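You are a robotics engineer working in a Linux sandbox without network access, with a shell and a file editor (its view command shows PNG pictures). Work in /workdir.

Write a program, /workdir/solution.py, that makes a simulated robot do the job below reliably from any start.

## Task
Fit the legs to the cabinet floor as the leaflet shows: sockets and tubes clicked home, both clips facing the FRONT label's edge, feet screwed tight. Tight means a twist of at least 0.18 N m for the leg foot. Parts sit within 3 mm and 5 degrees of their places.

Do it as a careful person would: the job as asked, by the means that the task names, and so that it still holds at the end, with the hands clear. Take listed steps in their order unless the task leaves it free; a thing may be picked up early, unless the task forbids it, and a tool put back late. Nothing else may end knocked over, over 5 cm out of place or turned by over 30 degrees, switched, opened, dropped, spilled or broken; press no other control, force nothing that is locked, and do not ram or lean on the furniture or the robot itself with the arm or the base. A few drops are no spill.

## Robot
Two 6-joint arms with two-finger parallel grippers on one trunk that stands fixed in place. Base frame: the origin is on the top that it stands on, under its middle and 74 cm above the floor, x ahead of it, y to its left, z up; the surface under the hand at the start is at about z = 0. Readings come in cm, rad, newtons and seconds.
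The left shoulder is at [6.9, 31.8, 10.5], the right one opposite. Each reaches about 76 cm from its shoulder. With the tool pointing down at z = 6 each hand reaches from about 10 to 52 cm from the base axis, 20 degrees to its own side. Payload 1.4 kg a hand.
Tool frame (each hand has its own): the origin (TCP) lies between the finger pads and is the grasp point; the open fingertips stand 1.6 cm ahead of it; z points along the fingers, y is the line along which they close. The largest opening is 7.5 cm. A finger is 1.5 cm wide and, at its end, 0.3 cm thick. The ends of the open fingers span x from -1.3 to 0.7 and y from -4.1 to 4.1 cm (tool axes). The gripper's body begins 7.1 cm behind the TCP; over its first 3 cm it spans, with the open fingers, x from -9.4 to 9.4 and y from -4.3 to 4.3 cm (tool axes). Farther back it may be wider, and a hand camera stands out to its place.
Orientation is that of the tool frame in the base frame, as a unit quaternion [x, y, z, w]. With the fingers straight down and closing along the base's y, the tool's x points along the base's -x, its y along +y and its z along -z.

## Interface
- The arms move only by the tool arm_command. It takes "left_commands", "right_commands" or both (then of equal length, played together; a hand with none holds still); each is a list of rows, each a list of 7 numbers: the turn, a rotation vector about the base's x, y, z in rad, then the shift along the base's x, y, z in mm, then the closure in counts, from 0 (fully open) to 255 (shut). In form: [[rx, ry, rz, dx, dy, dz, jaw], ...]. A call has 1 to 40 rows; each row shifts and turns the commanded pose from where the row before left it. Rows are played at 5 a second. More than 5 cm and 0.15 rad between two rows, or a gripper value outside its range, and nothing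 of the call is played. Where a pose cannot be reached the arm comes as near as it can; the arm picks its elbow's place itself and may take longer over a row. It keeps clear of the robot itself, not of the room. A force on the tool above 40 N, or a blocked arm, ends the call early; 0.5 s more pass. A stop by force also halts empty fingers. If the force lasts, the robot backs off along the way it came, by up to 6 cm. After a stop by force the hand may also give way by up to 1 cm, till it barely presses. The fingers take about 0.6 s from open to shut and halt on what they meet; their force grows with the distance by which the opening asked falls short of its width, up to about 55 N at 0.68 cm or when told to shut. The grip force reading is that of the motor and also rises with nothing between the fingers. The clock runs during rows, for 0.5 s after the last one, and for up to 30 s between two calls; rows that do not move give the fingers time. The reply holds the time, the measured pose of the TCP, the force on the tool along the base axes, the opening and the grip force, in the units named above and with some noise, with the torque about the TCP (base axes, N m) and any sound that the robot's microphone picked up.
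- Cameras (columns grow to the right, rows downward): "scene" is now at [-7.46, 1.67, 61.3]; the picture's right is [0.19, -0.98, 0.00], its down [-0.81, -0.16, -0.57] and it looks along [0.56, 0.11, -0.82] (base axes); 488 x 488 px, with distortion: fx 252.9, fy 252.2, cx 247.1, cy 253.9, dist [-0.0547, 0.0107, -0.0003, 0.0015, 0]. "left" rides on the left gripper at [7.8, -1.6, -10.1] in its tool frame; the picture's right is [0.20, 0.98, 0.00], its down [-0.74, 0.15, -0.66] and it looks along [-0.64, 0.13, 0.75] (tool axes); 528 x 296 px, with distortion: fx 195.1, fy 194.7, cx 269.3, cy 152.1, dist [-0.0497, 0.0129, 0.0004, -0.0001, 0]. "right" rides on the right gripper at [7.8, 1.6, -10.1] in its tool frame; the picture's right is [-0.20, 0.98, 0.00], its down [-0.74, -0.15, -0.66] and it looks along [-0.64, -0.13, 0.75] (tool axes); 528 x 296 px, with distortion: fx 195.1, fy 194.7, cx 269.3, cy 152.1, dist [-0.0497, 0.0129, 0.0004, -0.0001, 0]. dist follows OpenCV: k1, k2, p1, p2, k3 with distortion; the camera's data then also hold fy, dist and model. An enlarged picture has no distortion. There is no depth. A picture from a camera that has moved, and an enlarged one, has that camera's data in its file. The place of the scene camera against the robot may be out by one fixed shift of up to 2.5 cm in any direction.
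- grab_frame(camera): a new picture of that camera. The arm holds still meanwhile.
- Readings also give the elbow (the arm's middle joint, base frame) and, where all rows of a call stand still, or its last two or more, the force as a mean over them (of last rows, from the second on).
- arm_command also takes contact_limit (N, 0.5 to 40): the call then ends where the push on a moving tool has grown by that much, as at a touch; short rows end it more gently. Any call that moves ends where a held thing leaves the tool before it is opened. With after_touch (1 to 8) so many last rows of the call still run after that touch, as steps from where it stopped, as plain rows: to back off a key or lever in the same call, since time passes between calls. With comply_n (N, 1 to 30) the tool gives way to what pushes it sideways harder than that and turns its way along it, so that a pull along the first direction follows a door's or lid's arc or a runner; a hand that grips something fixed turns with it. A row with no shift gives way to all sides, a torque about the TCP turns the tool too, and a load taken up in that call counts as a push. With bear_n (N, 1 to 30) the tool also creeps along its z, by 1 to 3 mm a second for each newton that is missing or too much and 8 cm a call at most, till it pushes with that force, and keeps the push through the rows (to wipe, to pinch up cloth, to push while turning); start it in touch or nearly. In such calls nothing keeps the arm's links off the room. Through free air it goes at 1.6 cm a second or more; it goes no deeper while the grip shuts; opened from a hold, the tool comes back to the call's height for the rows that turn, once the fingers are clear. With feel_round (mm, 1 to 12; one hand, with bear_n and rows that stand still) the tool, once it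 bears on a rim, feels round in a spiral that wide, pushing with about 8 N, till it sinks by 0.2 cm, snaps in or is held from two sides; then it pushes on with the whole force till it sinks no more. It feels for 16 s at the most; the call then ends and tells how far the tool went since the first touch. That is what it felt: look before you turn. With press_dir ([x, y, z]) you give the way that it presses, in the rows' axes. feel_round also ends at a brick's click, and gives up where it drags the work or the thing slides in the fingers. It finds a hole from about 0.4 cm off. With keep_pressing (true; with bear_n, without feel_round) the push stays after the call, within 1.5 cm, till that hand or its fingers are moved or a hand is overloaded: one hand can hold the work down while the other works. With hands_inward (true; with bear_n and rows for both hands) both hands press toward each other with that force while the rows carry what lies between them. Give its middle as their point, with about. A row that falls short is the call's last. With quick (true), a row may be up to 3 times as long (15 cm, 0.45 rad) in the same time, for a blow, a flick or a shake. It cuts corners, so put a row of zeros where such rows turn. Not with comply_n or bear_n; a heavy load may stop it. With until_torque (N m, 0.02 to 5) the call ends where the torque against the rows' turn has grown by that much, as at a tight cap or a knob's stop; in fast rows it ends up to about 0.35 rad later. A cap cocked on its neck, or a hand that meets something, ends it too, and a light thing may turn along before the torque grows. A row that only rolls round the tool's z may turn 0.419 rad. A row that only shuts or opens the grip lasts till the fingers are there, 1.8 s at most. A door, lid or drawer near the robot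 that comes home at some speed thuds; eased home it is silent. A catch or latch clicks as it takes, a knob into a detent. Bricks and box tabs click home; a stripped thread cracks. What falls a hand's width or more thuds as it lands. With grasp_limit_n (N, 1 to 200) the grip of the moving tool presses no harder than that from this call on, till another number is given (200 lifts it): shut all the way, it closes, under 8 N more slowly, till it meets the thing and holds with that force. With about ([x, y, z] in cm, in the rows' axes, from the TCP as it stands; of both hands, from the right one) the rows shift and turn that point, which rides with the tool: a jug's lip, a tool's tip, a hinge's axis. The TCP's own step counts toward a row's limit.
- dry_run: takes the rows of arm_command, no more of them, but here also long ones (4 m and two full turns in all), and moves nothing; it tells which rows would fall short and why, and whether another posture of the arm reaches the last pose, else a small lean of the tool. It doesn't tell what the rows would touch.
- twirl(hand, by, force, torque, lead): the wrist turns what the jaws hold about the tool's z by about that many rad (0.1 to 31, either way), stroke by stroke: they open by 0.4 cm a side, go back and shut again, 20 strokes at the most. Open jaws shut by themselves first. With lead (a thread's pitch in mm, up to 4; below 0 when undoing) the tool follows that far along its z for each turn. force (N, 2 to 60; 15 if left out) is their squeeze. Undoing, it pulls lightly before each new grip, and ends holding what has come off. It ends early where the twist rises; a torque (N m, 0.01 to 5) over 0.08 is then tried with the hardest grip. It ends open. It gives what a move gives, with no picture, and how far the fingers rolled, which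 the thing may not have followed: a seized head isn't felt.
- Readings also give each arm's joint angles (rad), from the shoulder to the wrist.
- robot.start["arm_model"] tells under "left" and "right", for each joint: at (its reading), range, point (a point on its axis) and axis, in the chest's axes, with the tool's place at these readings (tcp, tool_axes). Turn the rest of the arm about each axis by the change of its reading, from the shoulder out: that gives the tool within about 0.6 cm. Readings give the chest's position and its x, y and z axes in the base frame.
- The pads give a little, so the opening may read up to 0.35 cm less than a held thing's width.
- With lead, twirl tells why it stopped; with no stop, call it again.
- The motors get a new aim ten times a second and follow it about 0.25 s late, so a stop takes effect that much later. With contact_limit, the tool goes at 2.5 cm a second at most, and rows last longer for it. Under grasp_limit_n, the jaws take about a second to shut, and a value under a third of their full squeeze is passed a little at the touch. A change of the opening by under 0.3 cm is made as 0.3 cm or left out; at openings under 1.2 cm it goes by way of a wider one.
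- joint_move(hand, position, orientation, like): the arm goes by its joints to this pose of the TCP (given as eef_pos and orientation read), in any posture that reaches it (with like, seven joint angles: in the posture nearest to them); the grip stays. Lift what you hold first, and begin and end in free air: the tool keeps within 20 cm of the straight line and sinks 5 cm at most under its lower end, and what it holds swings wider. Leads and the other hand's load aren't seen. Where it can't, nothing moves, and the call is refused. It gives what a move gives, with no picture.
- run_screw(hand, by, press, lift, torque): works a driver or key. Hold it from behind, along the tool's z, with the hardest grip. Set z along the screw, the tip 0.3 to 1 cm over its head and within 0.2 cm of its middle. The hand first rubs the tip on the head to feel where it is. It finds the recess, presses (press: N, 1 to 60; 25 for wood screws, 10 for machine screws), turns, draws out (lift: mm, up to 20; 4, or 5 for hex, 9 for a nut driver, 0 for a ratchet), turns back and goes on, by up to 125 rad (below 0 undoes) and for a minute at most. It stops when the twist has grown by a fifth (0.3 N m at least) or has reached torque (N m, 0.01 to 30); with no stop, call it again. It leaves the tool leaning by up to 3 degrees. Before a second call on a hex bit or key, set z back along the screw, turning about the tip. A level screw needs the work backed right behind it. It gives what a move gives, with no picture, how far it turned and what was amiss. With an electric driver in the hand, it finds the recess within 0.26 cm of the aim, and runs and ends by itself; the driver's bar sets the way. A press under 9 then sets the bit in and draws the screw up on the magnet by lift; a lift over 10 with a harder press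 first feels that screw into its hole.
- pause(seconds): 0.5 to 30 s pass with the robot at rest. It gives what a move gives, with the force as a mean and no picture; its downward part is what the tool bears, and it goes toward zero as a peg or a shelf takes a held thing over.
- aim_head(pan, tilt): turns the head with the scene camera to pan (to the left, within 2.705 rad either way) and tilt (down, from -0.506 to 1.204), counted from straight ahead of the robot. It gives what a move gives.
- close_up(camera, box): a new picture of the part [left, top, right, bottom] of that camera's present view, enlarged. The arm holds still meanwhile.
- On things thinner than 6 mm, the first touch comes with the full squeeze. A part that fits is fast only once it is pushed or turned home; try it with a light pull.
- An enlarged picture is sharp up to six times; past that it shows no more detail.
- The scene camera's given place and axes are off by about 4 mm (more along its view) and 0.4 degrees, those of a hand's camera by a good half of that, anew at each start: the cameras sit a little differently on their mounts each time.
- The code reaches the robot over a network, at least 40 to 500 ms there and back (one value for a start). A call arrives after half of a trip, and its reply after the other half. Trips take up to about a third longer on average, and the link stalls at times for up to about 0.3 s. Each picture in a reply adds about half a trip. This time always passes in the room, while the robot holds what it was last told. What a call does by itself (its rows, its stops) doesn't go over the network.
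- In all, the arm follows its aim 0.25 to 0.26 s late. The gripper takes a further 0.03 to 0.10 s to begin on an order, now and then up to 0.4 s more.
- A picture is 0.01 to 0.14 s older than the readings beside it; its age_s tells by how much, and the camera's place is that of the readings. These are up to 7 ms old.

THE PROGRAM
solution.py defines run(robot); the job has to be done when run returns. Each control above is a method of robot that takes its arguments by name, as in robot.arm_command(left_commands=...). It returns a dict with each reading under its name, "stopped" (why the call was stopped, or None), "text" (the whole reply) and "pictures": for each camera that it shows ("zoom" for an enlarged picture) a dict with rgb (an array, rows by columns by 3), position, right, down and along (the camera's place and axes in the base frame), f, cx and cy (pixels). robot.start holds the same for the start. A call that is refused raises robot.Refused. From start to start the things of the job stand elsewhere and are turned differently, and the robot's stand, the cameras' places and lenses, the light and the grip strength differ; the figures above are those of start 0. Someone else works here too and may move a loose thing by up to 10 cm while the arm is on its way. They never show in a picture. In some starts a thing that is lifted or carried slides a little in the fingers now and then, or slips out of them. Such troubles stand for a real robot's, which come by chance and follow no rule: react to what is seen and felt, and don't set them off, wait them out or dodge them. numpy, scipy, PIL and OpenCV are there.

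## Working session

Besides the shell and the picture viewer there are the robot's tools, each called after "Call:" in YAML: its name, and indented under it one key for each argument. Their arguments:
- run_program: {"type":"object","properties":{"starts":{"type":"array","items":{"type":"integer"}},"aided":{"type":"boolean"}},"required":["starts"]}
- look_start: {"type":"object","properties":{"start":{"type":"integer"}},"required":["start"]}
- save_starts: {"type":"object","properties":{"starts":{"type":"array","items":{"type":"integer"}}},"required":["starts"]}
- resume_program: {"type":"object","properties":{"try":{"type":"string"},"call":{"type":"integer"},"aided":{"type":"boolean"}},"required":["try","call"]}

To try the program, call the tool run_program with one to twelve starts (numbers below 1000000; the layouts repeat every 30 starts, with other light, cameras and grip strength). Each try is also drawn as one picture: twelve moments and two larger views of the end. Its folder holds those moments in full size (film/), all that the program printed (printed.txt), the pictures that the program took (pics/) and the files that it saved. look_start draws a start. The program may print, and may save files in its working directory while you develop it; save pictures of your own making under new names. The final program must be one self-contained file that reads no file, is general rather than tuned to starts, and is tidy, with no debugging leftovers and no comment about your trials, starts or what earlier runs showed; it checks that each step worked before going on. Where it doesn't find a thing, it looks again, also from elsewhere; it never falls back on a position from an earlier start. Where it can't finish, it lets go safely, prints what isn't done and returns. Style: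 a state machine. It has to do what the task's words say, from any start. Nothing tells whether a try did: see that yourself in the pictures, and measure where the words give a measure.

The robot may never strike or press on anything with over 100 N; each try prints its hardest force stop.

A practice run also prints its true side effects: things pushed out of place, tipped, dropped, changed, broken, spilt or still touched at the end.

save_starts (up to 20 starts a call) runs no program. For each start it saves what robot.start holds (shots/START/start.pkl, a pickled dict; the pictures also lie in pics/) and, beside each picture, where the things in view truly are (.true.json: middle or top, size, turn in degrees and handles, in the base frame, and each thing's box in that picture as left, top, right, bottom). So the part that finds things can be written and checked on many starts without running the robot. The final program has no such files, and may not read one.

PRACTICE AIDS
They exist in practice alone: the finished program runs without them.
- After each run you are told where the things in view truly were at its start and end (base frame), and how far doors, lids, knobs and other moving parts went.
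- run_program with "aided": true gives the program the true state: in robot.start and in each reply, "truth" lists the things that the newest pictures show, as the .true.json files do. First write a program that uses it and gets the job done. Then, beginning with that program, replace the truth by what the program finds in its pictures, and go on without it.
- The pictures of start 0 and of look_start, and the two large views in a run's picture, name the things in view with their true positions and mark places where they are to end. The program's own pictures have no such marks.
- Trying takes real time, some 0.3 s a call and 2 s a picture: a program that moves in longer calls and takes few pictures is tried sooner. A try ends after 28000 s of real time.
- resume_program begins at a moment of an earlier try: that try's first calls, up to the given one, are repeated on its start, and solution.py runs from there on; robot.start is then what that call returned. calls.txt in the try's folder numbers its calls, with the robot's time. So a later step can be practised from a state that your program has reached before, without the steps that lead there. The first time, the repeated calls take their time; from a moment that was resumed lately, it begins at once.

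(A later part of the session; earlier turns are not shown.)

```bash
cd /workdir && wc -l src/*.py && cat src/a_head.py src/b_kin.py src/c_view.py
```

```text
   108 src/a_head.py
    72 src/b_kin.py
    96 src/c_view.py
   323 src/d_shape.py
   161 src/e_parts.py
   230 src/f_arm.py
    56 src/g_calib.py
   209 src/h_find.py
   393 src/i_plan.py
   113 src/j_eyes.py
   515 src/k_job.py
     5 src/z_run.py
  2281 total
"""Fits four legs (socket, tube, clip, foot) to a cabinet floor. Lengths are in cm, angles in rad."""
import math
from functools import cache, cached_property
from typing import NamedTuple

import cv2
import numpy as np
from scipy import ndimage
from scipy.optimize import least_squares, linear_sum_assignment
from scipy.spatial import ConvexHull
from scipy.spatial.transform import Rotation

AHEAD, LEFT, UP = np.eye(3)
HANDS = ("left", "right")


def unit(v):
    v = np.asarray(v, float)
    return v / np.maximum(np.linalg.norm(v, axis=-1, keepdims=True), 1e-12)


def turn(rotvec):
    return Rotation.from_rotvec(rotvec).as_matrix()


def turn_about(axis, angle):
    return turn(np.multiply.outer(angle, axis))


def rotvec(matrix):
    return Rotation.from_matrix(matrix).as_rotvec()


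def wrap(angle):
    return (angle + np.pi) % (2 * np.pi) - np.pi


def turn_between(a, b):
    """The shortest rotation that takes direction a to direction b."""
    a, b = unit(a), unit(b)
    axis = np.cross(a, b)
    sine = np.linalg.norm(axis)
    if sine < 1e-9:
        return np.eye(3) if a @ b > 0 else turn(np.pi * unit(np.cross(a, [0.6, 0.8, 0.1])))
    return turn(axis / sine * math.atan2(sine, a @ b))


def angle_between(a, b):
    return math.acos(float(np.clip(unit(a) @ unit(b), -1, 1)))


class Pose:
    """A rigid placement, or a row of them: rotation R and position p."""

    def __init__(self, R=None, p=None):
        self.R = np.eye(3) if R is None else np.array(R, float)
        self.p = np.zeros(3) if p is None else np.array(p, float)
        if self.R.ndim > self.p.ndim + 1:
            self.p = np.tile(self.p, (len(self.R), 1))
        elif self.R.ndim < self.p.ndim + 1:
            self.R = np.tile(self.R, (len(self.p), 1, 1))

    def __getitem__(self, index):
        return Pose(self.R[index], self.p[index])

    def __matmul__(self, other):
        return Pose(self.R @ other.R, (self.R @ other.p[..., None])[..., 0] + self.p)

    def __call__(self, points):
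        return np.asarray(points, float) @ self.R.swapaxes(-1, -2) + (self.p if self.p.ndim == 1 else self.p[:, None])

    def inv(self):
        back = self.R.swapaxes(-1, -2)
        return Pose(back, -(back @ self.p[..., None])[..., 0])

    def shifted(self, shift):
        return Pose(self.R, self.p + shift)

    def turned(self, R, about):
        return Pose(R, about) @ self.shifted(-about)

    def toward(self, other, share):
        return Pose(turn(share * rotvec(other.R @ self.R.T)) @ self.R, self.p + share * (other.p - self.p))

    @property
    def axis(self):
        return self.R[..., 2]

    @property
    def yaw(self):
        return math.atan2(self.R[1, 0] - self.R[0, 1], self.R[0, 0] + self.R[1, 1])


def upright(p, yaw=0.0):
    return Pose(turn_about(UP, yaw), p)


def small_motion(state):
    return Pose(turn(state[3:]), state[:3])


def grid(*axes):
    return np.stack(np.meshgrid(*axes, indexing="ij"), -1).reshape(-1, len(axes))


class Trouble(Exception):
    """A step did not go as planned."""


# ---------------------------------------------------------------- arm geometry

SHOULDER_OUT, UPPER_ARM, WRIST_LINK = 2.0, 26.4, 7.4
FOREARM = np.array([24.5, 6.0])
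TCP_FROM_WRIST = np.array([4.4, 0.0, 16.625])
TOOL_AT_ZERO = np.array([[0.0, 0, 1], [0, 1, 0], [-1, 0, 0]])


class Kinematics:
    """One arm. Its six angles are counted as on the right arm, with the wrist's yaw from its middle."""

    def __init__(self, model, chest):
        joints = [0, 1, 3, 4, 5, 6]
        side = np.sign(model["axis"][0][2])
        self.sign = np.array([side, 1, 1, 1, side, side])
        self.zero = np.array([0, 0, 0, 0, np.pi / 2, 0])
        ends = (np.array(model["range"])[joints] - self.zero[:, None]) * self.sign[:, None]
        self.low, self.high = ends.min(1), ends.max(1)
        self.base = np.array([model["point"][0][0], model["point"][0][1], model["point"][1][2] + chest[2]])

    def from_reading(self, angles):
        return (np.array(angles)[[0, 1, 3, 4, 5, 6]] - self.zero) * self.sign

    def to_reading(self, q):
        return np.insert(q * self.sign + self.zero, 2, 0.0).tolist()

    def chain(self, q):
        """Points on the joints' axes, the axes, and the tool's pose; takes one set of angles or a row of them."""
        q = np.asarray(q).T
        swing = turn_about(UP, q[0])
        upper = swing @ turn_about(LEFT, q[1])
        fore = upper @ turn_about(LEFT, q[2] - np.pi / 2)
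        link = fore @ turn_about(LEFT, q[3])
        tool = link @ turn_about(UP, -q[4]) @ turn_about(AHEAD, q[5]) @ TOOL_AT_ZERO
        shoulder = self.base + swing[..., 0] * SHOULDER_OUT
        elbow = shoulder + upper[..., 2] * UPPER_ARM
        knuckle = elbow + fore @ [FOREARM[0], 0, FOREARM[1]]
        wrist = knuckle + link[..., 0] * WRIST_LINK
        points = np.stack([self.base + 0 * wrist, shoulder, elbow, knuckle, wrist, wrist], -2)
        axes = np.stack([swing[..., 2], *[swing[..., 1]] * 3, -link[..., 2], tool[..., 2]], -2)
        return points, axes, Pose(tool, wrist + tool @ TCP_FROM_WRIST)

    def forward(self, q):
        return self.chain(q)[2]

    def jacobian(self, q):
        points, axes, tool = self.chain(q)
        return np.vstack([np.cross(axes, tool.p - points).T, axes.T])

    def inverse(self, R, p, offsets=0.0):
        """Joint angles and the room left to the nearest limit (below 0: out of reach); takes arrays of poses.
        The limits hold for the joints and for their motors, which read less by the offsets."""
        wrist = p - R @ TCP_FROM_WRIST - self.base
        swing = np.arctan2(wrist[..., 1], wrist[..., 0])
        out = np.stack([np.cos(swing), np.sin(swing), 0 * swing], -1)
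        side = np.stack([-np.sin(swing), np.cos(swing), 0 * swing], -1)
        along = R[..., 2]
        pitch = np.arctan2(-along[..., 2], (along * out).sum(-1))
        yaw = -np.arcsin(np.clip((along * side).sum(-1), -1, 1))
        link_up = out * np.sin(pitch)[..., None] + UP * np.cos(pitch)[..., None]
        roll = np.arctan2((R[..., 1] * link_up).sum(-1), -(R[..., 0] * link_up).sum(-1))
        r = np.hypot(wrist[..., 0], wrist[..., 1]) - SHOULDER_OUT - WRIST_LINK * np.cos(pitch)
        h = wrist[..., 2] + WRIST_LINK * np.sin(pitch)
        span, fore = np.hypot(r, h), np.linalg.norm(FOREARM)
        bend = np.arccos(np.clip((span ** 2 - UPPER_ARM ** 2 - fore ** 2) / (2 * UPPER_ARM * fore), -1, 1))
        shoulder = np.arctan2(r, h) - np.arctan2(fore * np.sin(bend), UPPER_ARM + fore * np.cos(bend))
        elbow = bend + math.atan2(FOREARM[1], FOREARM[0])
        q = np.stack([swing, shoulder, elbow, pitch + np.pi / 2 - shoulder - elbow, yaw, roll], -1)
        room = np.minimum(q - self.low - np.maximum(offsets, 0), self.high - q + np.minimum(offsets, 0)).min(-1)
        return q, np.minimum(room, np.minimum(0.5 * (bend - 0.3), 0.1 * (r + WRIST_LINK * np.cos(pitch) - 6.0)))


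# ---------------------------------------------------------------- pictures

CLEAR_EDGE = 2.5


class View:
    """A picture with its camera. The camera's frame has x to the right, y down and z along the view."""

    def __init__(self, picture):
        self.rgb = np.asarray(picture["rgb"])
        self.size = np.array(self.rgb.shape[1::-1])
        u, _, vt = np.linalg.svd(np.array([picture[k] for k in ("right", "down", "along")], float).T)
        self.told = Pose(u @ vt, picture["position"])
        self.pose = self.told
        self.focal = np.array([picture["f"], picture.get("fy", picture["f"])], float)
        self.centre = np.array([picture["cx"], picture["cy"]], float)
        self.dist = np.array(picture.get("dist", np.zeros(5)), float)

    def distort(self, xy):
        k1, k2, p1, p2, k3 = self.dist
        x, y = xy[..., 0], xy[..., 1]
        rr = np.minimum(x * x + y * y, 4.0)
        gain = 1 + rr * (k1 + rr * (k2 + rr * k3))
        return np.stack([x * gain + 2 * p1 * x * y + p2 * (rr + 2 * x * x),
                         y * gain + p1 * (rr + 2 * y * y) + 2 * p2 * x * y], -1)

    def pixels(self, local):
        """Pixels of points that are given in the camera's frame."""
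        return self.distort(local[..., :2] / np.maximum(local[..., 2:], 0.1)) * self.focal + self.centre

    def project(self, points):
        return self.pixels(self.pose.inv()(points))

    def rays(self, pixels):
        seen = (np.asarray(pixels, float) - self.centre) / self.focal
        xy = seen
        for _ in range(8 if self.dist.any() else 0):
            xy = xy + seen - self.distort(xy)
        return unit(np.concatenate([xy, np.ones_like(xy[..., :1])], -1)) @ self.pose.R.T

    def on_level(self, pixels, height):
        rays = self.rays(pixels)
        return self.pose.p + rays * ((height - self.pose.p[2]) / np.minimum(rays[..., 2:], -1e-3))

    def holds(self, pixels, margin=0.0):
        return ((pixels >= margin) & (pixels <= self.size - 1 - margin)).all(-1)

    def scale_at(self, point):
        """Pixels per cm at that point."""
        return self.focal[0] / max(self.pose.inv()(point)[2], 1.0)

    @cached_property
    def tones(self):
        """The picture, smoothed, with the dark tones spread."""
        return cv2.GaussianBlur(255 * (self.rgb.astype(np.float32) / 255) ** 0.7, (0, 0), 0.8)

    @cached_property
    def colours(self):
        """For each pixel its warmth (red against blue), its greenness and its brightness."""
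        red, green, blue = np.moveaxis(cv2.GaussianBlur(self.rgb.astype(np.float32), (0, 0), 1.2) + 8, 2, 0)
        return np.dstack([np.log(red / blue), np.log(green * green / red / blue), (red + green + blue) / 3])

    @cached_property
    def wood(self):
        """The colours of the table's top in this picture."""
        colours = self.colours[::3, ::3].reshape(-1, 3)
        wooden = (colours[:, 0] > 0.38) & (colours[:, 0] < 0.72) & (colours[:, 2] > 50)
        return np.median(colours[wooden], 0) if wooden.mean() > 0.03 else np.array([0.55, 0.12, 110.0])

    @cached_property
    def edge_field(self):
        """For each pixel, how clear its edge is (0 to 1) times the cosine and sine of twice the edge's direction."""
        gx, gy = (cv2.Sobel(self.tones, cv2.CV_32F, *d, scale=1 / 8) for d in ((1, 0), (0, 1)))
        field = np.dstack([(gx * gx - gy * gy).mean(2), 2 * (gx * gy).mean(2)])
        energy = np.linalg.norm(field, axis=2, keepdims=True)
        return field / (energy + CLEAR_EDGE ** 2)

    def sample(self, image, pixels):
        flat = np.asarray(pixels, np.float32).reshape(len(pixels), -1, 2)
        values = cv2.remap(image, flat, None, cv2.INTER_LINEAR, borderMode=cv2.BORDER_REPLICATE)
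        return values.reshape(np.shape(pixels)[:-1] + image.shape[2:])

    def edges_near(self, pixels, normals, reach):
        """For each pixel, the offset along its normal to the likeliest edge, and how clear that is (0 to 1)."""
        steps = np.arange(-math.ceil(reach) - 1.5, math.ceil(reach) + 1.6, 0.5)
        along = normals[:, ::-1] * [1, -1]
        line = pixels[:, None] + steps[None, :, None] * normals[:, None]
        profile = sum(self.sample(self.tones, line + side * along[:, None]) for side in (-1.5, 0, 1.5)) / 3
        slope = np.sqrt(((profile[:, 2:] - profile[:, :-2]) ** 2).mean(2))
        before, here, after, steps = slope[:, :-2], slope[:, 1:-1], slope[:, 2:], steps[2:-2]
        clear = np.where((here >= before) & (here > after), here ** 2 / (here ** 2 + CLEAR_EDGE ** 2), 0)
        best = np.argmax(clear * here ** 0.25 * np.exp(-(1.4 * steps / reach) ** 2), 1)
        a, b, c, clear = (v[np.arange(len(best)), best] for v in (before, here, after, clear))
        return steps[best] + 0.25 * np.clip((c - a) / np.maximum(2 * b - a - c, 1e-6), -1, 1), clear
```

```bash
cd /workdir && cat src/d_shape.py src/e_parts.py
```

```text
# ---------------------------------------------------------------- shapes

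def box_corners(low, high):
    return np.array([[x, y, z] for x in (low[0], high[0]) for y in (low[1], high[1]) for z in (low[2], high[2])], float)


def box_lines(low, high):
    c = box_corners(low, high)
    return [(c[i], c[i + k]) for k in (1, 2, 4) for i in range(8) if not i & k]


def bevelled_lines(low, high, bevel):
    """The edges of a box whose edges are cut off: the outlines of its six faces."""
    lines = []
    for axis in np.eye(3):
        inset = bevel * (1 - axis)
        lines += [(a, b) for a, b in box_lines(low + inset, high - inset) if (a - b) @ axis == 0]
    return np.array(lines)


def flat_lines(low, high, z):
    c = [(low[0], low[1], z), (high[0], low[1], z), (high[0], high[1], z), (low[0], high[1], z)]
    return [(c[i - 1], c[i]) for i in range(4)]


class Shape:
    """A solid: a profile of (radius, height) points turned round z, counter-clockwise, plus convex blocks.
    Its drawn edges are the profile's rims and outlines, and the given lines and circles."""

    def __init__(self, profile=(), blocks=(), lines=(), circles=()):
        self.profile = np.array(profile, float).reshape(-1, 2)
        self.blocks = [np.array(b, float) for b in blocks]
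        self.planes = [np.unique(ConvexHull(b).equations.round(6), axis=0) for b in self.blocks]
        self.lines = np.array(lines, float).reshape(-1, 2, 3)
        self.circles = list(circles)
        self.start, self.end = self.profile, np.roll(self.profile, -1, 0)
        self.normal = unit((self.end - self.start)[:, ::-1] * [1, -1])
        ring = np.linspace(0, 2 * np.pi, 16, endpoint=False)
        rims = [np.c_[r * np.cos(ring), r * np.sin(ring), z + 0 * ring] for r, z in self.profile]
        self.corners = np.vstack(rims + self.blocks + [self.lines.reshape(-1, 3)])
        self.middle = (self.corners.min(0) + self.corners.max(0)) / 2
        self.radius = np.linalg.norm(self.corners - self.middle, axis=1).max()

    def gap(self, points):
        """How far points lie outside the solid, its bores counted as filled."""
        gap, across = np.full(len(points), np.inf), np.hypot(points[:, 0], points[:, 1])
        for (r0, z0), (r1, z1) in zip(self.start, self.end):
            if z1 > z0:
                out, over = across - max(r0, r1), np.abs(points[:, 2] - (z0 + z1) / 2) - (z1 - z0) / 2
                gap = np.minimum(gap, np.hypot(np.maximum(out, 0), np.maximum(over, 0)) + np.minimum(np.maximum(out, over), 0))
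        for planes in self.planes:
            gap = np.minimum(gap, (points @ planes[:, :3].T + planes[:, 3]).max(1))
        return gap

    def hit(self, eye, rays):
        """How far each unit ray from the eye goes till it meets the solid (inf where it misses)."""
        reach = np.full(len(rays), np.inf)
        to_middle = self.middle - eye
        near = to_middle @ to_middle - np.maximum(rays @ to_middle, 0) ** 2 < self.radius ** 2
        rays, found = rays[near], reach[near]
        with np.errstate(divide="ignore", invalid="ignore"):
            flat_a, flat_b, flat_c = (rays[:, :2] ** 2).sum(1), rays[:, :2] @ eye[:2], eye[:2] @ eye[:2]
            for (r0, z0), (r1, z1) in zip(self.start, self.end):
                if z0 == z1:
                    t = (z0 - eye[2]) / rays[:, 2]
                    rr = flat_c + t * (2 * flat_b + t * flat_a)
                    found = np.where((t > 0) & (t < found) & ((rr - r0 * r0) * (rr - r1 * r1) <= 0), t, found)
                elif r0 + r1 > 0:
                    slope = (r1 - r0) / (z1 - z0)
                    at_eye, rate = r0 + slope * (eye[2] - z0), slope * rays[:, 2]
                    a, b = flat_a - rate ** 2, flat_b - at_eye * rate
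                    root = np.sqrt(b * b - a * (flat_c - at_eye ** 2))
                    for t in ((-b - root) / a, (-b + root) / a):
                        z = eye[2] + t * rays[:, 2]
                        found = np.where((t > 0) & (t < found) & ((z - z0) * (z - z1) <= 0), t, found)
            for planes in self.planes:
                rate = rays @ planes[:, :3].T
                t = -(planes[:, :3] @ eye + planes[:, 3]) / rate
                enter, leave = np.where(rate < 0, t, 0).max(1), np.where(rate >= 0, t, np.inf).min(1)
                found = np.where((enter < leave) & (enter < found), enter, found)
        reach[near] = found
        return reach

    def edges(self, eye, spacing):
        """Points on the edges that can be seen from the eye, and the edges' directions there."""
        points, directions, lifted = [], [], []

        def add_line(a, b, outward):
            count = max(1, round(np.linalg.norm(b - a) / spacing))
            points.append(a + (np.arange(count)[:, None] + 0.5) / count * (b - a))
            directions.append(np.tile(unit(b - a), (count, 1)))
            lifted.append(points[-1] + 0.02 * outward)

        def add_circle(centre, r, outward):
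            angle = np.linspace(0, 2 * np.pi, max(12, round(2 * np.pi * r / spacing)), endpoint=False)
            radial = np.c_[np.cos(angle), np.sin(angle), 0 * angle]
            points.append(centre + r * radial)
            directions.append(radial[:, [1, 0, 2]] * [-1, 1, 0])
            lifted.append(points[-1] + 0.02 * (outward[0] * radial + outward[1] * UP))

        for i, ((r0, z0), (r1, z1)) in enumerate(zip(self.start, self.end)):
            if r0 > 0:
                add_circle(UP * z0, r0, unit(self.normal[i] + self.normal[i - 1]))
            if r0 == r1 and z1 > z0 and np.hypot(*eye[:2]) > r0:
                for side in (-1, 1):
                    angle = math.atan2(eye[1], eye[0]) + side * math.acos(r0 / np.hypot(*eye[:2]))
                    radial = np.array([math.cos(angle), math.sin(angle), 0])
                    add_line(r0 * radial + UP * z0, r0 * radial + UP * z1, radial)
        for a, b in self.lines:
            add_line(a, b, np.zeros(3))
        for centre, r in self.circles:
            add_circle(np.array(centre), r, (0, 1))
        points, directions, lifted = np.vstack(points), np.vstack(directions), np.vstack(lifted) - eye
        seen = self.hit(eye, unit(lifted)) > np.linalg.norm(lifted, axis=1) - 0.03
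        return points[seen], directions[seen]


class Body:
    """A shape at a pose."""

    def __init__(self, shape, pose):
        self.shape, self.pose = shape, pose

    def moved(self, motion):
        return Body(self.shape, motion @ self.pose)

    def hit(self, eye, rays):
        return self.shape.hit(self.pose.inv()(eye), rays @ self.pose.R)

    @property
    def middle(self):
        return self.pose(self.shape.middle)

    @property
    def corners(self):
        return self.pose(self.shape.corners)

    def gap(self, points):
        return self.shape.gap(self.pose.inv()(points))

    def silhouette(self, view, step=2):
        """The pixels of the view that the body covers."""
        covered = np.zeros(view.size[::-1], bool)
        local = view.pose.inv()(self.corners)
        if (local[:, 2] < 1).all():
            return covered
        box = np.array([[0, 0], view.size]) if (local[:, 2] < 1).any() else view.pixels(local)
        (left, top), (right, bottom) = (np.clip(c, 0, view.size).astype(int) for c in (box.min(0) - 2, box.max(0) + 3))
        rows, columns = np.arange(top, bottom, step), np.arange(left, right, step)
        if len(rows) and len(columns):
            met = np.isfinite(self.hit(view.pose.p, view.rays(grid(rows, columns)[:, ::-1] + (step - 1) / 2)))
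            met = met.reshape(len(rows), -1).repeat(step, 0).repeat(step, 1)
            covered[top:bottom, left:right] = met[:bottom - top, :right - left]
        return covered


def rod(a, b, radius):
    length = np.linalg.norm(b - a)
    return Body(Shape([(0, 0), (radius, 0), (radius, length), (0, length)]), Pose(turn_between(UP, b - a), a))


def unhidden(eye, points, screens, slack=0.1):
    """Which points none of the screening bodies hides from the eye."""
    distance = np.linalg.norm(points - eye, axis=1)
    rays, seen = (points - eye) / distance[:, None], np.ones(len(points), bool)
    for screen in screens:
        seen &= screen.hit(eye, rays) > distance - slack
    return seen


def seen_edges(view, bodies, screens=(), gap=5.0):
    """The bodies' edge points that the view shows, about so many pixels apart, and their directions."""
    eye, points, directions = view.pose.p, [], []
    for body in bodies:
        uneven = 8 < body.shape.radius > 0.25 * np.linalg.norm(body.middle - eye)
        spacing = 0.2 if uneven else np.clip(gap / view.scale_at(body.middle), body.shape.radius / 60, 0.8)
        p, d = body.shape.edges(body.pose.inv()(eye), spacing)
        p, d = body.pose(p), d @ body.pose.R.T
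        local = view.pose.inv()(p)
        pixels = view.pixels(local)
        keep = (local[:, 2] > 2) & view.holds(pixels, 3) & (np.abs((unit(local) * (d @ view.pose.R)).sum(1)) < 0.97)
        if uneven:
            shares = np.minimum(np.linalg.norm(view.project(p + spacing * d) - pixels, axis=1) / gap, 1)
            keep &= np.diff(np.floor(np.cumsum(shares)), prepend=0) > 0
        keep[keep] = unhidden(eye, p[keep], [b for b in list(bodies) + list(screens) if b is not body])
        points.append(p[keep])
        directions.append(d[keep])
    return np.vstack(points), np.vstack(directions)


def edge_pixels(view, points, directions):
    pixels = view.project(points)
    along = unit(view.project(points + 0.01 * directions) - pixels)
    return pixels, along[:, ::-1] * [1, -1]


def doubled(normals):
    """The cosine and sine of twice the normals' direction."""
    return np.c_[normals[:, 0] ** 2 - normals[:, 1] ** 2, 2 * normals.prod(1)]


def shift_scores(view, pixels, normals, reach, blur=1.2):
    """How well edges at these pixels match the picture's for each shift of up to reach pixels each way."""
    reach = int(reach)
    low, high = np.floor(pixels.min(0)).astype(int), np.ceil(pixels.max(0)).astype(int) + 1
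    stencil = np.zeros((*(high - low)[::-1], 2), np.float32)
    at = np.round(pixels).astype(int) - low
    np.add.at(stencil, (at[:, 1], at[:, 0]), doubled(normals))
    field = np.pad(view.edge_field, ((reach + 1,) * 2, (reach + 1,) * 2, (0, 0)))
    field = field[low[1] + 1:high[1] + 2 * reach + 1, low[0] + 1:high[0] + 2 * reach + 1]
    return cv2.GaussianBlur(cv2.matchTemplate(field, stencil, cv2.TM_CCORR), (0, 0), blur) / len(pixels)


class Fit:
    """Moves a rigid group of bodies till its edges lie on the pictures' edges.
    The motion is counted about and along the axes of frame; slack gives its expected size (3 shifts, 3 turns)."""

    def __init__(self, views, bodies, frame, slack, screens=()):
        self.views, self.bodies, self.frame, self.screens = views, bodies, frame, list(screens)
        self.slack = np.maximum(np.array(slack, float), 1e-5)
        self.state, self.spread = np.zeros(6), np.diag(self.slack ** 2)
        self.match, self.count = 0.0, 0

    def motion_of(self, state):
        return self.frame @ Pose(turn(state[3:]), state[:3]) @ self.frame.inv()

    @property
    def motion(self):
        return self.motion_of(self.state)

    def edges(self, view):
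        motion = self.motion
        points, directions = seen_edges(view, [b.moved(motion) for b in self.bodies], self.screens)
        return motion.inv()(points), directions @ motion.R

    def linear(self, view, points, directions):
        """The edge points' pixels and normals, and how the pixels move with the state."""
        motion = self.motion
        pixels, normals = edge_pixels(view, motion(points), directions @ motion.R.T)
        rates = [(view.project(self.motion_of(self.state + 1e-4 * step)(points)) - pixels) / 1e-4 for step in np.eye(6)]
        return pixels, normals, np.stack(rates, -1)

    def solve(self, rates, offsets, weights):
        stiffness = (rates.T * weights) @ rates + np.diag(self.slack ** -2.0)
        self.spread = np.linalg.inv(stiffness)
        return self.spread @ ((rates.T * weights) @ offsets - self.state / self.slack ** 2)

    def starts(self, view, reach, count):
        """States in which the edges, shifted as a whole by up to reach pixels, match best, with their scores."""
        points, directions = self.edges(view)
        if len(points) < 12:
            return []
        pixels, normals, rates = self.linear(view, points, directions)
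        scores = shift_scores(view, pixels, normals, reach)
        rows, columns = np.nonzero(scores == ndimage.maximum_filter(scores, 7))
        rates, found = rates.reshape(-1, 6), []
        gain = np.linalg.solve(rates.T @ rates / len(points) + np.diag(self.slack ** -2.0), rates.T / len(points))
        for k in np.argsort(-scores[rows, columns])[:count]:
            shift = np.array([columns[k], rows[k]]) - int(reach)
            found.append((scores[rows[k], columns[k]], self.state + gain @ np.tile(shift, len(points))))
        return found

    def refine(self, reaches=(8, 5, 3, 2)):
        for reach in reaches:
            edges = [(view, *self.edges(view)) for view in self.views]
            edges = [e for e in edges if len(e[1])]
            self.match, self.count = 0.0, sum(len(e[1]) for e in edges)
            if self.count < 12:
                break
            for _ in range(2):
                rates, offsets, clear = [], [], []
                for view, points, directions in edges:
                    pixels, normals, rate = self.linear(view, points, directions)
                    offset, clarity = view.edges_near(pixels, normals, reach)
                    rates.append(np.einsum("nik,ni->nk", rate, normals))
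                    offsets.append(offset)
                    clear.append(clarity)
                rates, offsets, clear = np.vstack(rates), np.concatenate(offsets), np.concatenate(clear)
                step = np.zeros(6)
                for width in (0.6 * reach, 0.35 * reach, 0.3 * reach):
                    weights = clear / (1 + ((offsets - rates @ step) / width) ** 2) ** 2
                    step = self.solve(rates, offsets, weights / (0.5 + 0.5 * reach) ** 2)
                self.state = self.state + step
                self.match = float(np.mean(clear * np.exp(-0.5 * (offsets - rates @ step) ** 2)))
        return self

    def best_of(self, starts, reaches):
        """Refines each of the starts and keeps the one that ends best.
        An end that shows much less of the bodies than was expected counts as a worse match."""
        self.state = np.zeros(6)
        ends, expected = [], sum(len(self.edges(view)[0]) for view in self.views)
        for self.state in starts:
            self.refine(reaches)
            self.match *= min(1.0, 1.25 * self.count / max(expected, 1)) ** 0.5
            ends.append((self.state, self.spread, self.match, self.count))
        if ends:
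            self.state, self.spread, self.match, self.count = max(ends, key=lambda e: e[2] - 0.002 * ((e[0] / self.slack) ** 2).sum())
        return self

    def search(self, reach, guesses=(np.zeros(6),), count=3, reaches=(8, 5, 3, 2)):
        """Starts from the guessed states, each shifted by up to reach pixels in the first view."""
        starts = []
        for self.state in np.array(guesses, float):
            starts += self.starts(self.views[0], reach, count)
        return self.best_of([state for _, state in sorted(starts, key=lambda start: -start[0])[:count]], reaches)

    def scan(self, reach, step=0.15, count=3, reaches=(8, 5, 3, 2)):
        """Starts from the shifts, of up to reach cm along each axis, that match best in all views together."""
        ticks = np.arange(-reach, reach + step / 2, step)
        shifts = grid(ticks, ticks, ticks)
        scores = np.zeros(len(shifts))
        for view in self.views:
            points, directions = self.edges(view)
            if len(points):
                stride = 1 + len(points) // 400
                pixels, normals, rates = self.linear(view, points[::stride], directions[::stride])
                shifted = pixels + np.einsum("nik,sk->sni", rates[..., :3], shifts)
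                field = view.sample(cv2.GaussianBlur(view.edge_field, (0, 0), 1.5), shifted)
                scores += stride * np.einsum("sni,ni->s", field, doubled(normals))
        peaks = np.nonzero(scores == ndimage.maximum_filter(scores.reshape([len(ticks)] * 3), 5).ravel())[0]
        return self.best_of([np.r_[shifts[k], 0, 0, 0] for k in peaks[np.argsort(-scores[peaks])[:count]]], reaches)


# ---------------------------------------------------------------- the things of the job

BOARD_TOP = 2.0
HOLES = np.array([[8.0, 14.5, 0], [-7.5, 14.5, 0], [8.0, -14.5, 0], [-7.5, -14.5, 0]])
FRONT_LABEL = ((-12.3, -5.5), (-9.3, 5.5))
BOARD = Shape(blocks=[box_corners((-13, -20, -1.8), (13, 20, 0))],
              lines=box_lines((-13, -20, -1.8), (13, 20, 0)) + flat_lines((0, -5), (4, 5), 0.03) + flat_lines(*FRONT_LABEL, 0.03),
              circles=[(hole, 1.77) for hole in HOLES])
BOARD_PRINT = Shape(blocks=[box_corners((-14.3, -21.3, -2), (14.3, 21.3, -1.7)), box_corners((-0.3, -5.3, 0), (4.3, 5.3, 0.05)),
                            box_corners((-12.6, -5.8, 0), (-9, 5.8, 0.05))])

HOLDER_TOP, HOLDER_HOLE_FLOOR = 2.2, 1.0
HOLDER_HOLES = grid([-4.5, 4.5], [-4.5, 4.5], [0.0])
HOLDER = Shape(blocks=[box_corners((-7, -7, -HOLDER_TOP), (7, 7, 0))], lines=flat_lines((-7, -7), (7, 7), 0),
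               circles=[(hole, 1.36) for hole in HOLDER_HOLES])

SHEET = Pose(turn(LEFT * (0.5 - np.pi / 2)), UP * 0.2)
LEAFLET = Shape(blocks=[np.vstack([SHEET(grid([0, 30.1], [-21, 21], [0])), grid([0, 19.3], [-21, 21], [0])])],
                lines=SHEET(np.array(flat_lines((0, -21), (30.1, 21), 0.02) + flat_lines((2.05, -19.4), (10.95, -5.7), 0.02))))

PLATE, NECK = ((3.3, -2.6, 0), (3.7, 2.6, 1.8)), ((2.0, -0.8, 0.3), (3.4, 0.8, 1.5))
PLATE_LINES, NECK_LINES = bevelled_lines(*PLATE, 0.09), bevelled_lines(*NECK, 0.09)


class Grip(NamedTuple):
    """Where a part can be taken: at a height on its axis, or aside of it across a flat face; ahead: nearer the fingertips."""
    height: float
    width: float
    cost: float = 0.0
    aside: float = 0.0
    ahead: float = 0.0


class Kind:
    """A kind of part. Its frame stands on its axis at its lower end.
    tone: its brightness against the table's.
    rests: the turns, in degrees, that bring it into its other resting postures.
    home: its height over the board when fitted. depth: how far it goes in. loose: how much of that is left to push or screw."""

    def __init__(self, name, shape, legs, tone, grips, rests, home, depth, loose):
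        self.name, self.shape, self.legs, self.tone, self.grips = name, shape, legs, tone, grips
        self.home, self.depth, self.loose, self.round = home, depth, loose, not shape.blocks
        self.postures = [self.resting(turn(np.radians(rest))) for rest in [(0, 0, 0), *rests]]

    def resting(self, R):
        middle = R @ (UP * self.shape.middle[2])
        return Pose(R, [-middle[0], -middle[1], -(self.shape.corners @ R[2]).min()])

    def has_yaw(self, pose):
        return not self.round or abs(pose.axis[2]) < 0.99


SOCKET = Kind("socket", Shape([(0, 0), (1.5, 0), (1.7, 0.2), (1.7, 0.9), (2.9, 0.9), (2.9, 1.18), (2.8, 1.29), (2.3, 1.29),
                               (2.15, 1.5), (2.15, 3.7), (1.93, 3.7), (1.75, 3.52), (1.75, 1.2), (0, 1.2)]),
              legs=(0, 1, 2, 3), tone=(0.15, 0.62), grips=(Grip(3.6, 4.3), Grip(1.05, 5.8, 1.5)), rests=((0, 106.7, 0), (0, 180, 0)),
              home=-0.9, depth=0.9, loose=0.25)
TUBE = Kind("tube", Shape([(0, 0), (1.5, 0), (1.7, 0.2), (1.7, 4.0), (2.1, 4.0), (2.1, 4.4), (1.7, 4.4), (1.7, 8.65),
                           (1.55, 8.8), (1.36, 8.8), (1.22, 8.65), (1.22, 3.0), (0, 3.0)]),
            legs=(0, 1, 2, 3), tone=(0.45, 1.25), rests=((0, 84, 0), (0, 180, 0)),
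            grips=(Grip(7.0, 3.4), Grip(6.6, 3.4, 0.5, ahead=0.7), Grip(2.0, 3.4, 0.8), Grip(2.0, 3.4, 1.2, ahead=0.7)),
            home=0.35, depth=2.45, loose=0.25)
CLIP = Kind("clip", Shape([(1.9, 0), (2.19, 0), (2.19, 1.8), (1.9, 1.8), (1.75, 1.65), (1.75, 0.15)],
                          [PLATE_LINES.reshape(-1, 3), NECK_LINES.reshape(-1, 3)],
                          [*PLATE_LINES, *(line for line in NECK_LINES if line[0, 0] != line[1, 0])]),
            legs=(1, 3), tone=(0.7, 2.6), rests=((0, 90, 0), (89.9, 5.3, -5.3)),
            grips=(Grip(2.2, 4.38), Grip(0.9, 4.38, 1.5), Grip(2.2, 5.89, 0.1, aside=0.755), Grip(0.9, 5.89, 1.5, aside=0.755)),
            home=4.75, depth=4.4, loose=0.0)
FOOT = Kind("foot", Shape([(0, 0), (0.88, 0), (1.19, 0.31), (1.19, 2.6), (1.65, 2.6), (1.65, 3.1), (2.6, 3.1), (2.6, 4.5),
                           (2.5, 4.6), (2.0, 4.6), (2.0, 4.45), (0, 4.45)]),
            legs=(0, 1, 2, 3), tone=(0.25, 0.85), grips=(Grip(3.9, 5.2), Grip(2.7, 5.2, 1.5)), rests=((0, 63.2, 0), (0, 180, 0)),
            home=6.55, depth=2.6, loose=0.9)
KINDS = (SOCKET, TUBE, CLIP, FOOT)


class Part(Body):
    """A part that is not fitted yet, and how well it matched the picture that showed it."""

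    def __init__(self, kind, pose, score=0.0):
        super().__init__(kind.shape, pose)
        self.kind, self.score = kind, score


class Seat:
    """The place of one part on one leg. Its state is "empty", "loose" or "fast"."""

    def __init__(self, kind, leg):
        self.kind, self.leg, self.state, self.yaw = kind, leg, "empty", 0.0
        self.home = upright(HOLES[leg] + UP * kind.home, np.pi)

    @property
    def pose(self):
        """Where its part is or is to be put, in the board's frame."""
        return self.home @ upright(UP * self.kind.loose * (self.state != "fast"), self.yaw * (self.state == "loose"))

    def __str__(self):
        x, y = HOLES[self.leg, :2]
        return f"the {'front' if x < 0 else 'back'} {'left' if y > 0 else 'right'} {self.kind.name}"


class World:
    """What is known to be on the table."""

    def __init__(self):
        self.board = self.leaflet = self.holder = None
        self.parts = []
        self.seats = [Seat(kind, leg) for kind in KINDS for leg in kind.legs]

    def assembly(self, without=None):
        """The board with all that sits in its seats."""
        filled = [seat for seat in self.seats if seat.state != "empty" and seat is not without]
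        return [Body(BOARD, self.board)] + [Body(seat.kind.shape, self.board @ seat.pose) for seat in filled]

    def furniture(self):
        return [Body(shape, pose) for shape, pose in ((LEAFLET, self.leaflet), (HOLDER, self.holder)) if pose]

    def bodies(self, without=None):
        return self.assembly(without) + self.furniture() + [part for part in self.parts if part is not without]

    def missing(self, parts):
        """The kinds of which more are needed than there are among these parts."""
        needed = [seat.kind for seat in self.seats if seat.state == "empty"]
        return [kind for kind in KINDS if needed.count(kind) > sum(part.kind is kind for part in parts)]

    def level(self, point):
        """The height of what a part would rest on at that place."""
        if (np.abs(self.board.inv()(point)[:2]) < (13, 20)).all():
            return BOARD_TOP
        if self.holder and (np.abs(self.holder.inv()(point)[:2]) < 7).all():
            in_hole = np.linalg.norm((self.holder(HOLDER_HOLES) - point)[:, :2], axis=1).min() < 1.6
            return HOLDER_HOLE_FLOOR if in_hole else HOLDER_TOP
        return 0.0


# ---------------------------------------------------------------- the robot's own shape

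FINGER = np.array([[0.75, 0, 1.65], [0.75, 0.35, 1.65], [-0.3, 0, 1.5], [-0.3, 0.35, 1.5], [-5.5, 0, -4], [-5.5, 2.6, -5.5],
                   [0.75, 2.7, -4.6], [0.75, 2.7, -7.2], [0.75, 0, -7.2], [-5.5, 0, -7.2]])
ARM_PLATE = Shape(blocks=[box_corners((-4.2, -10.5, -10.5), (4.2, 10.5, -10))])
POLE = [rod(np.zeros(3), UP * 3, 6.0), rod(UP * 2, np.array([-21.0, 0, 52]), 3.0)]
HEAD = rod(np.array([-13.0, 0, 50]), np.array([-13.0, 0, 72]), 13.0)


def gripper_shape(width, margin=0.0):
    grown = FINGER + margin * np.sign(FINGER - [0, 0.2, 0])
    fingers = [(grown + [0, width / 2, 0]) * [1, side, 1] for side in (-1, 1)]
    return Shape(blocks=fingers + [box_corners((-9.4, -4.3, -11), (0.8 + margin, 4.3, -6.2 + margin))])


PARKED_HAND = Shape(blocks=[box_corners((-10, -7, -14), (11, 7, 2))])


def arm_base(kin, margin=0.0):
    return [Body(ARM_PLATE, upright(kin.base)), rod(kin.base * [1, 1, 0], kin.base + UP * 3, 4.8 + margin)]


def arm_links(kin, q, margin=0.0):
    (_, shoulder, elbow, knuckle, wrist, _), _, tool = kin.chain(q)
    ends = [(shoulder, elbow), (elbow - unit(knuckle - elbow) * 4, knuckle), (knuckle, wrist),
            (wrist - tool.axis * 3, wrist + tool.axis * 10)]
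    return [rod(a, b, radius + margin) for (a, b), radius in zip(ends, (4.3, 5.5, 4.5, 5.0))]
```

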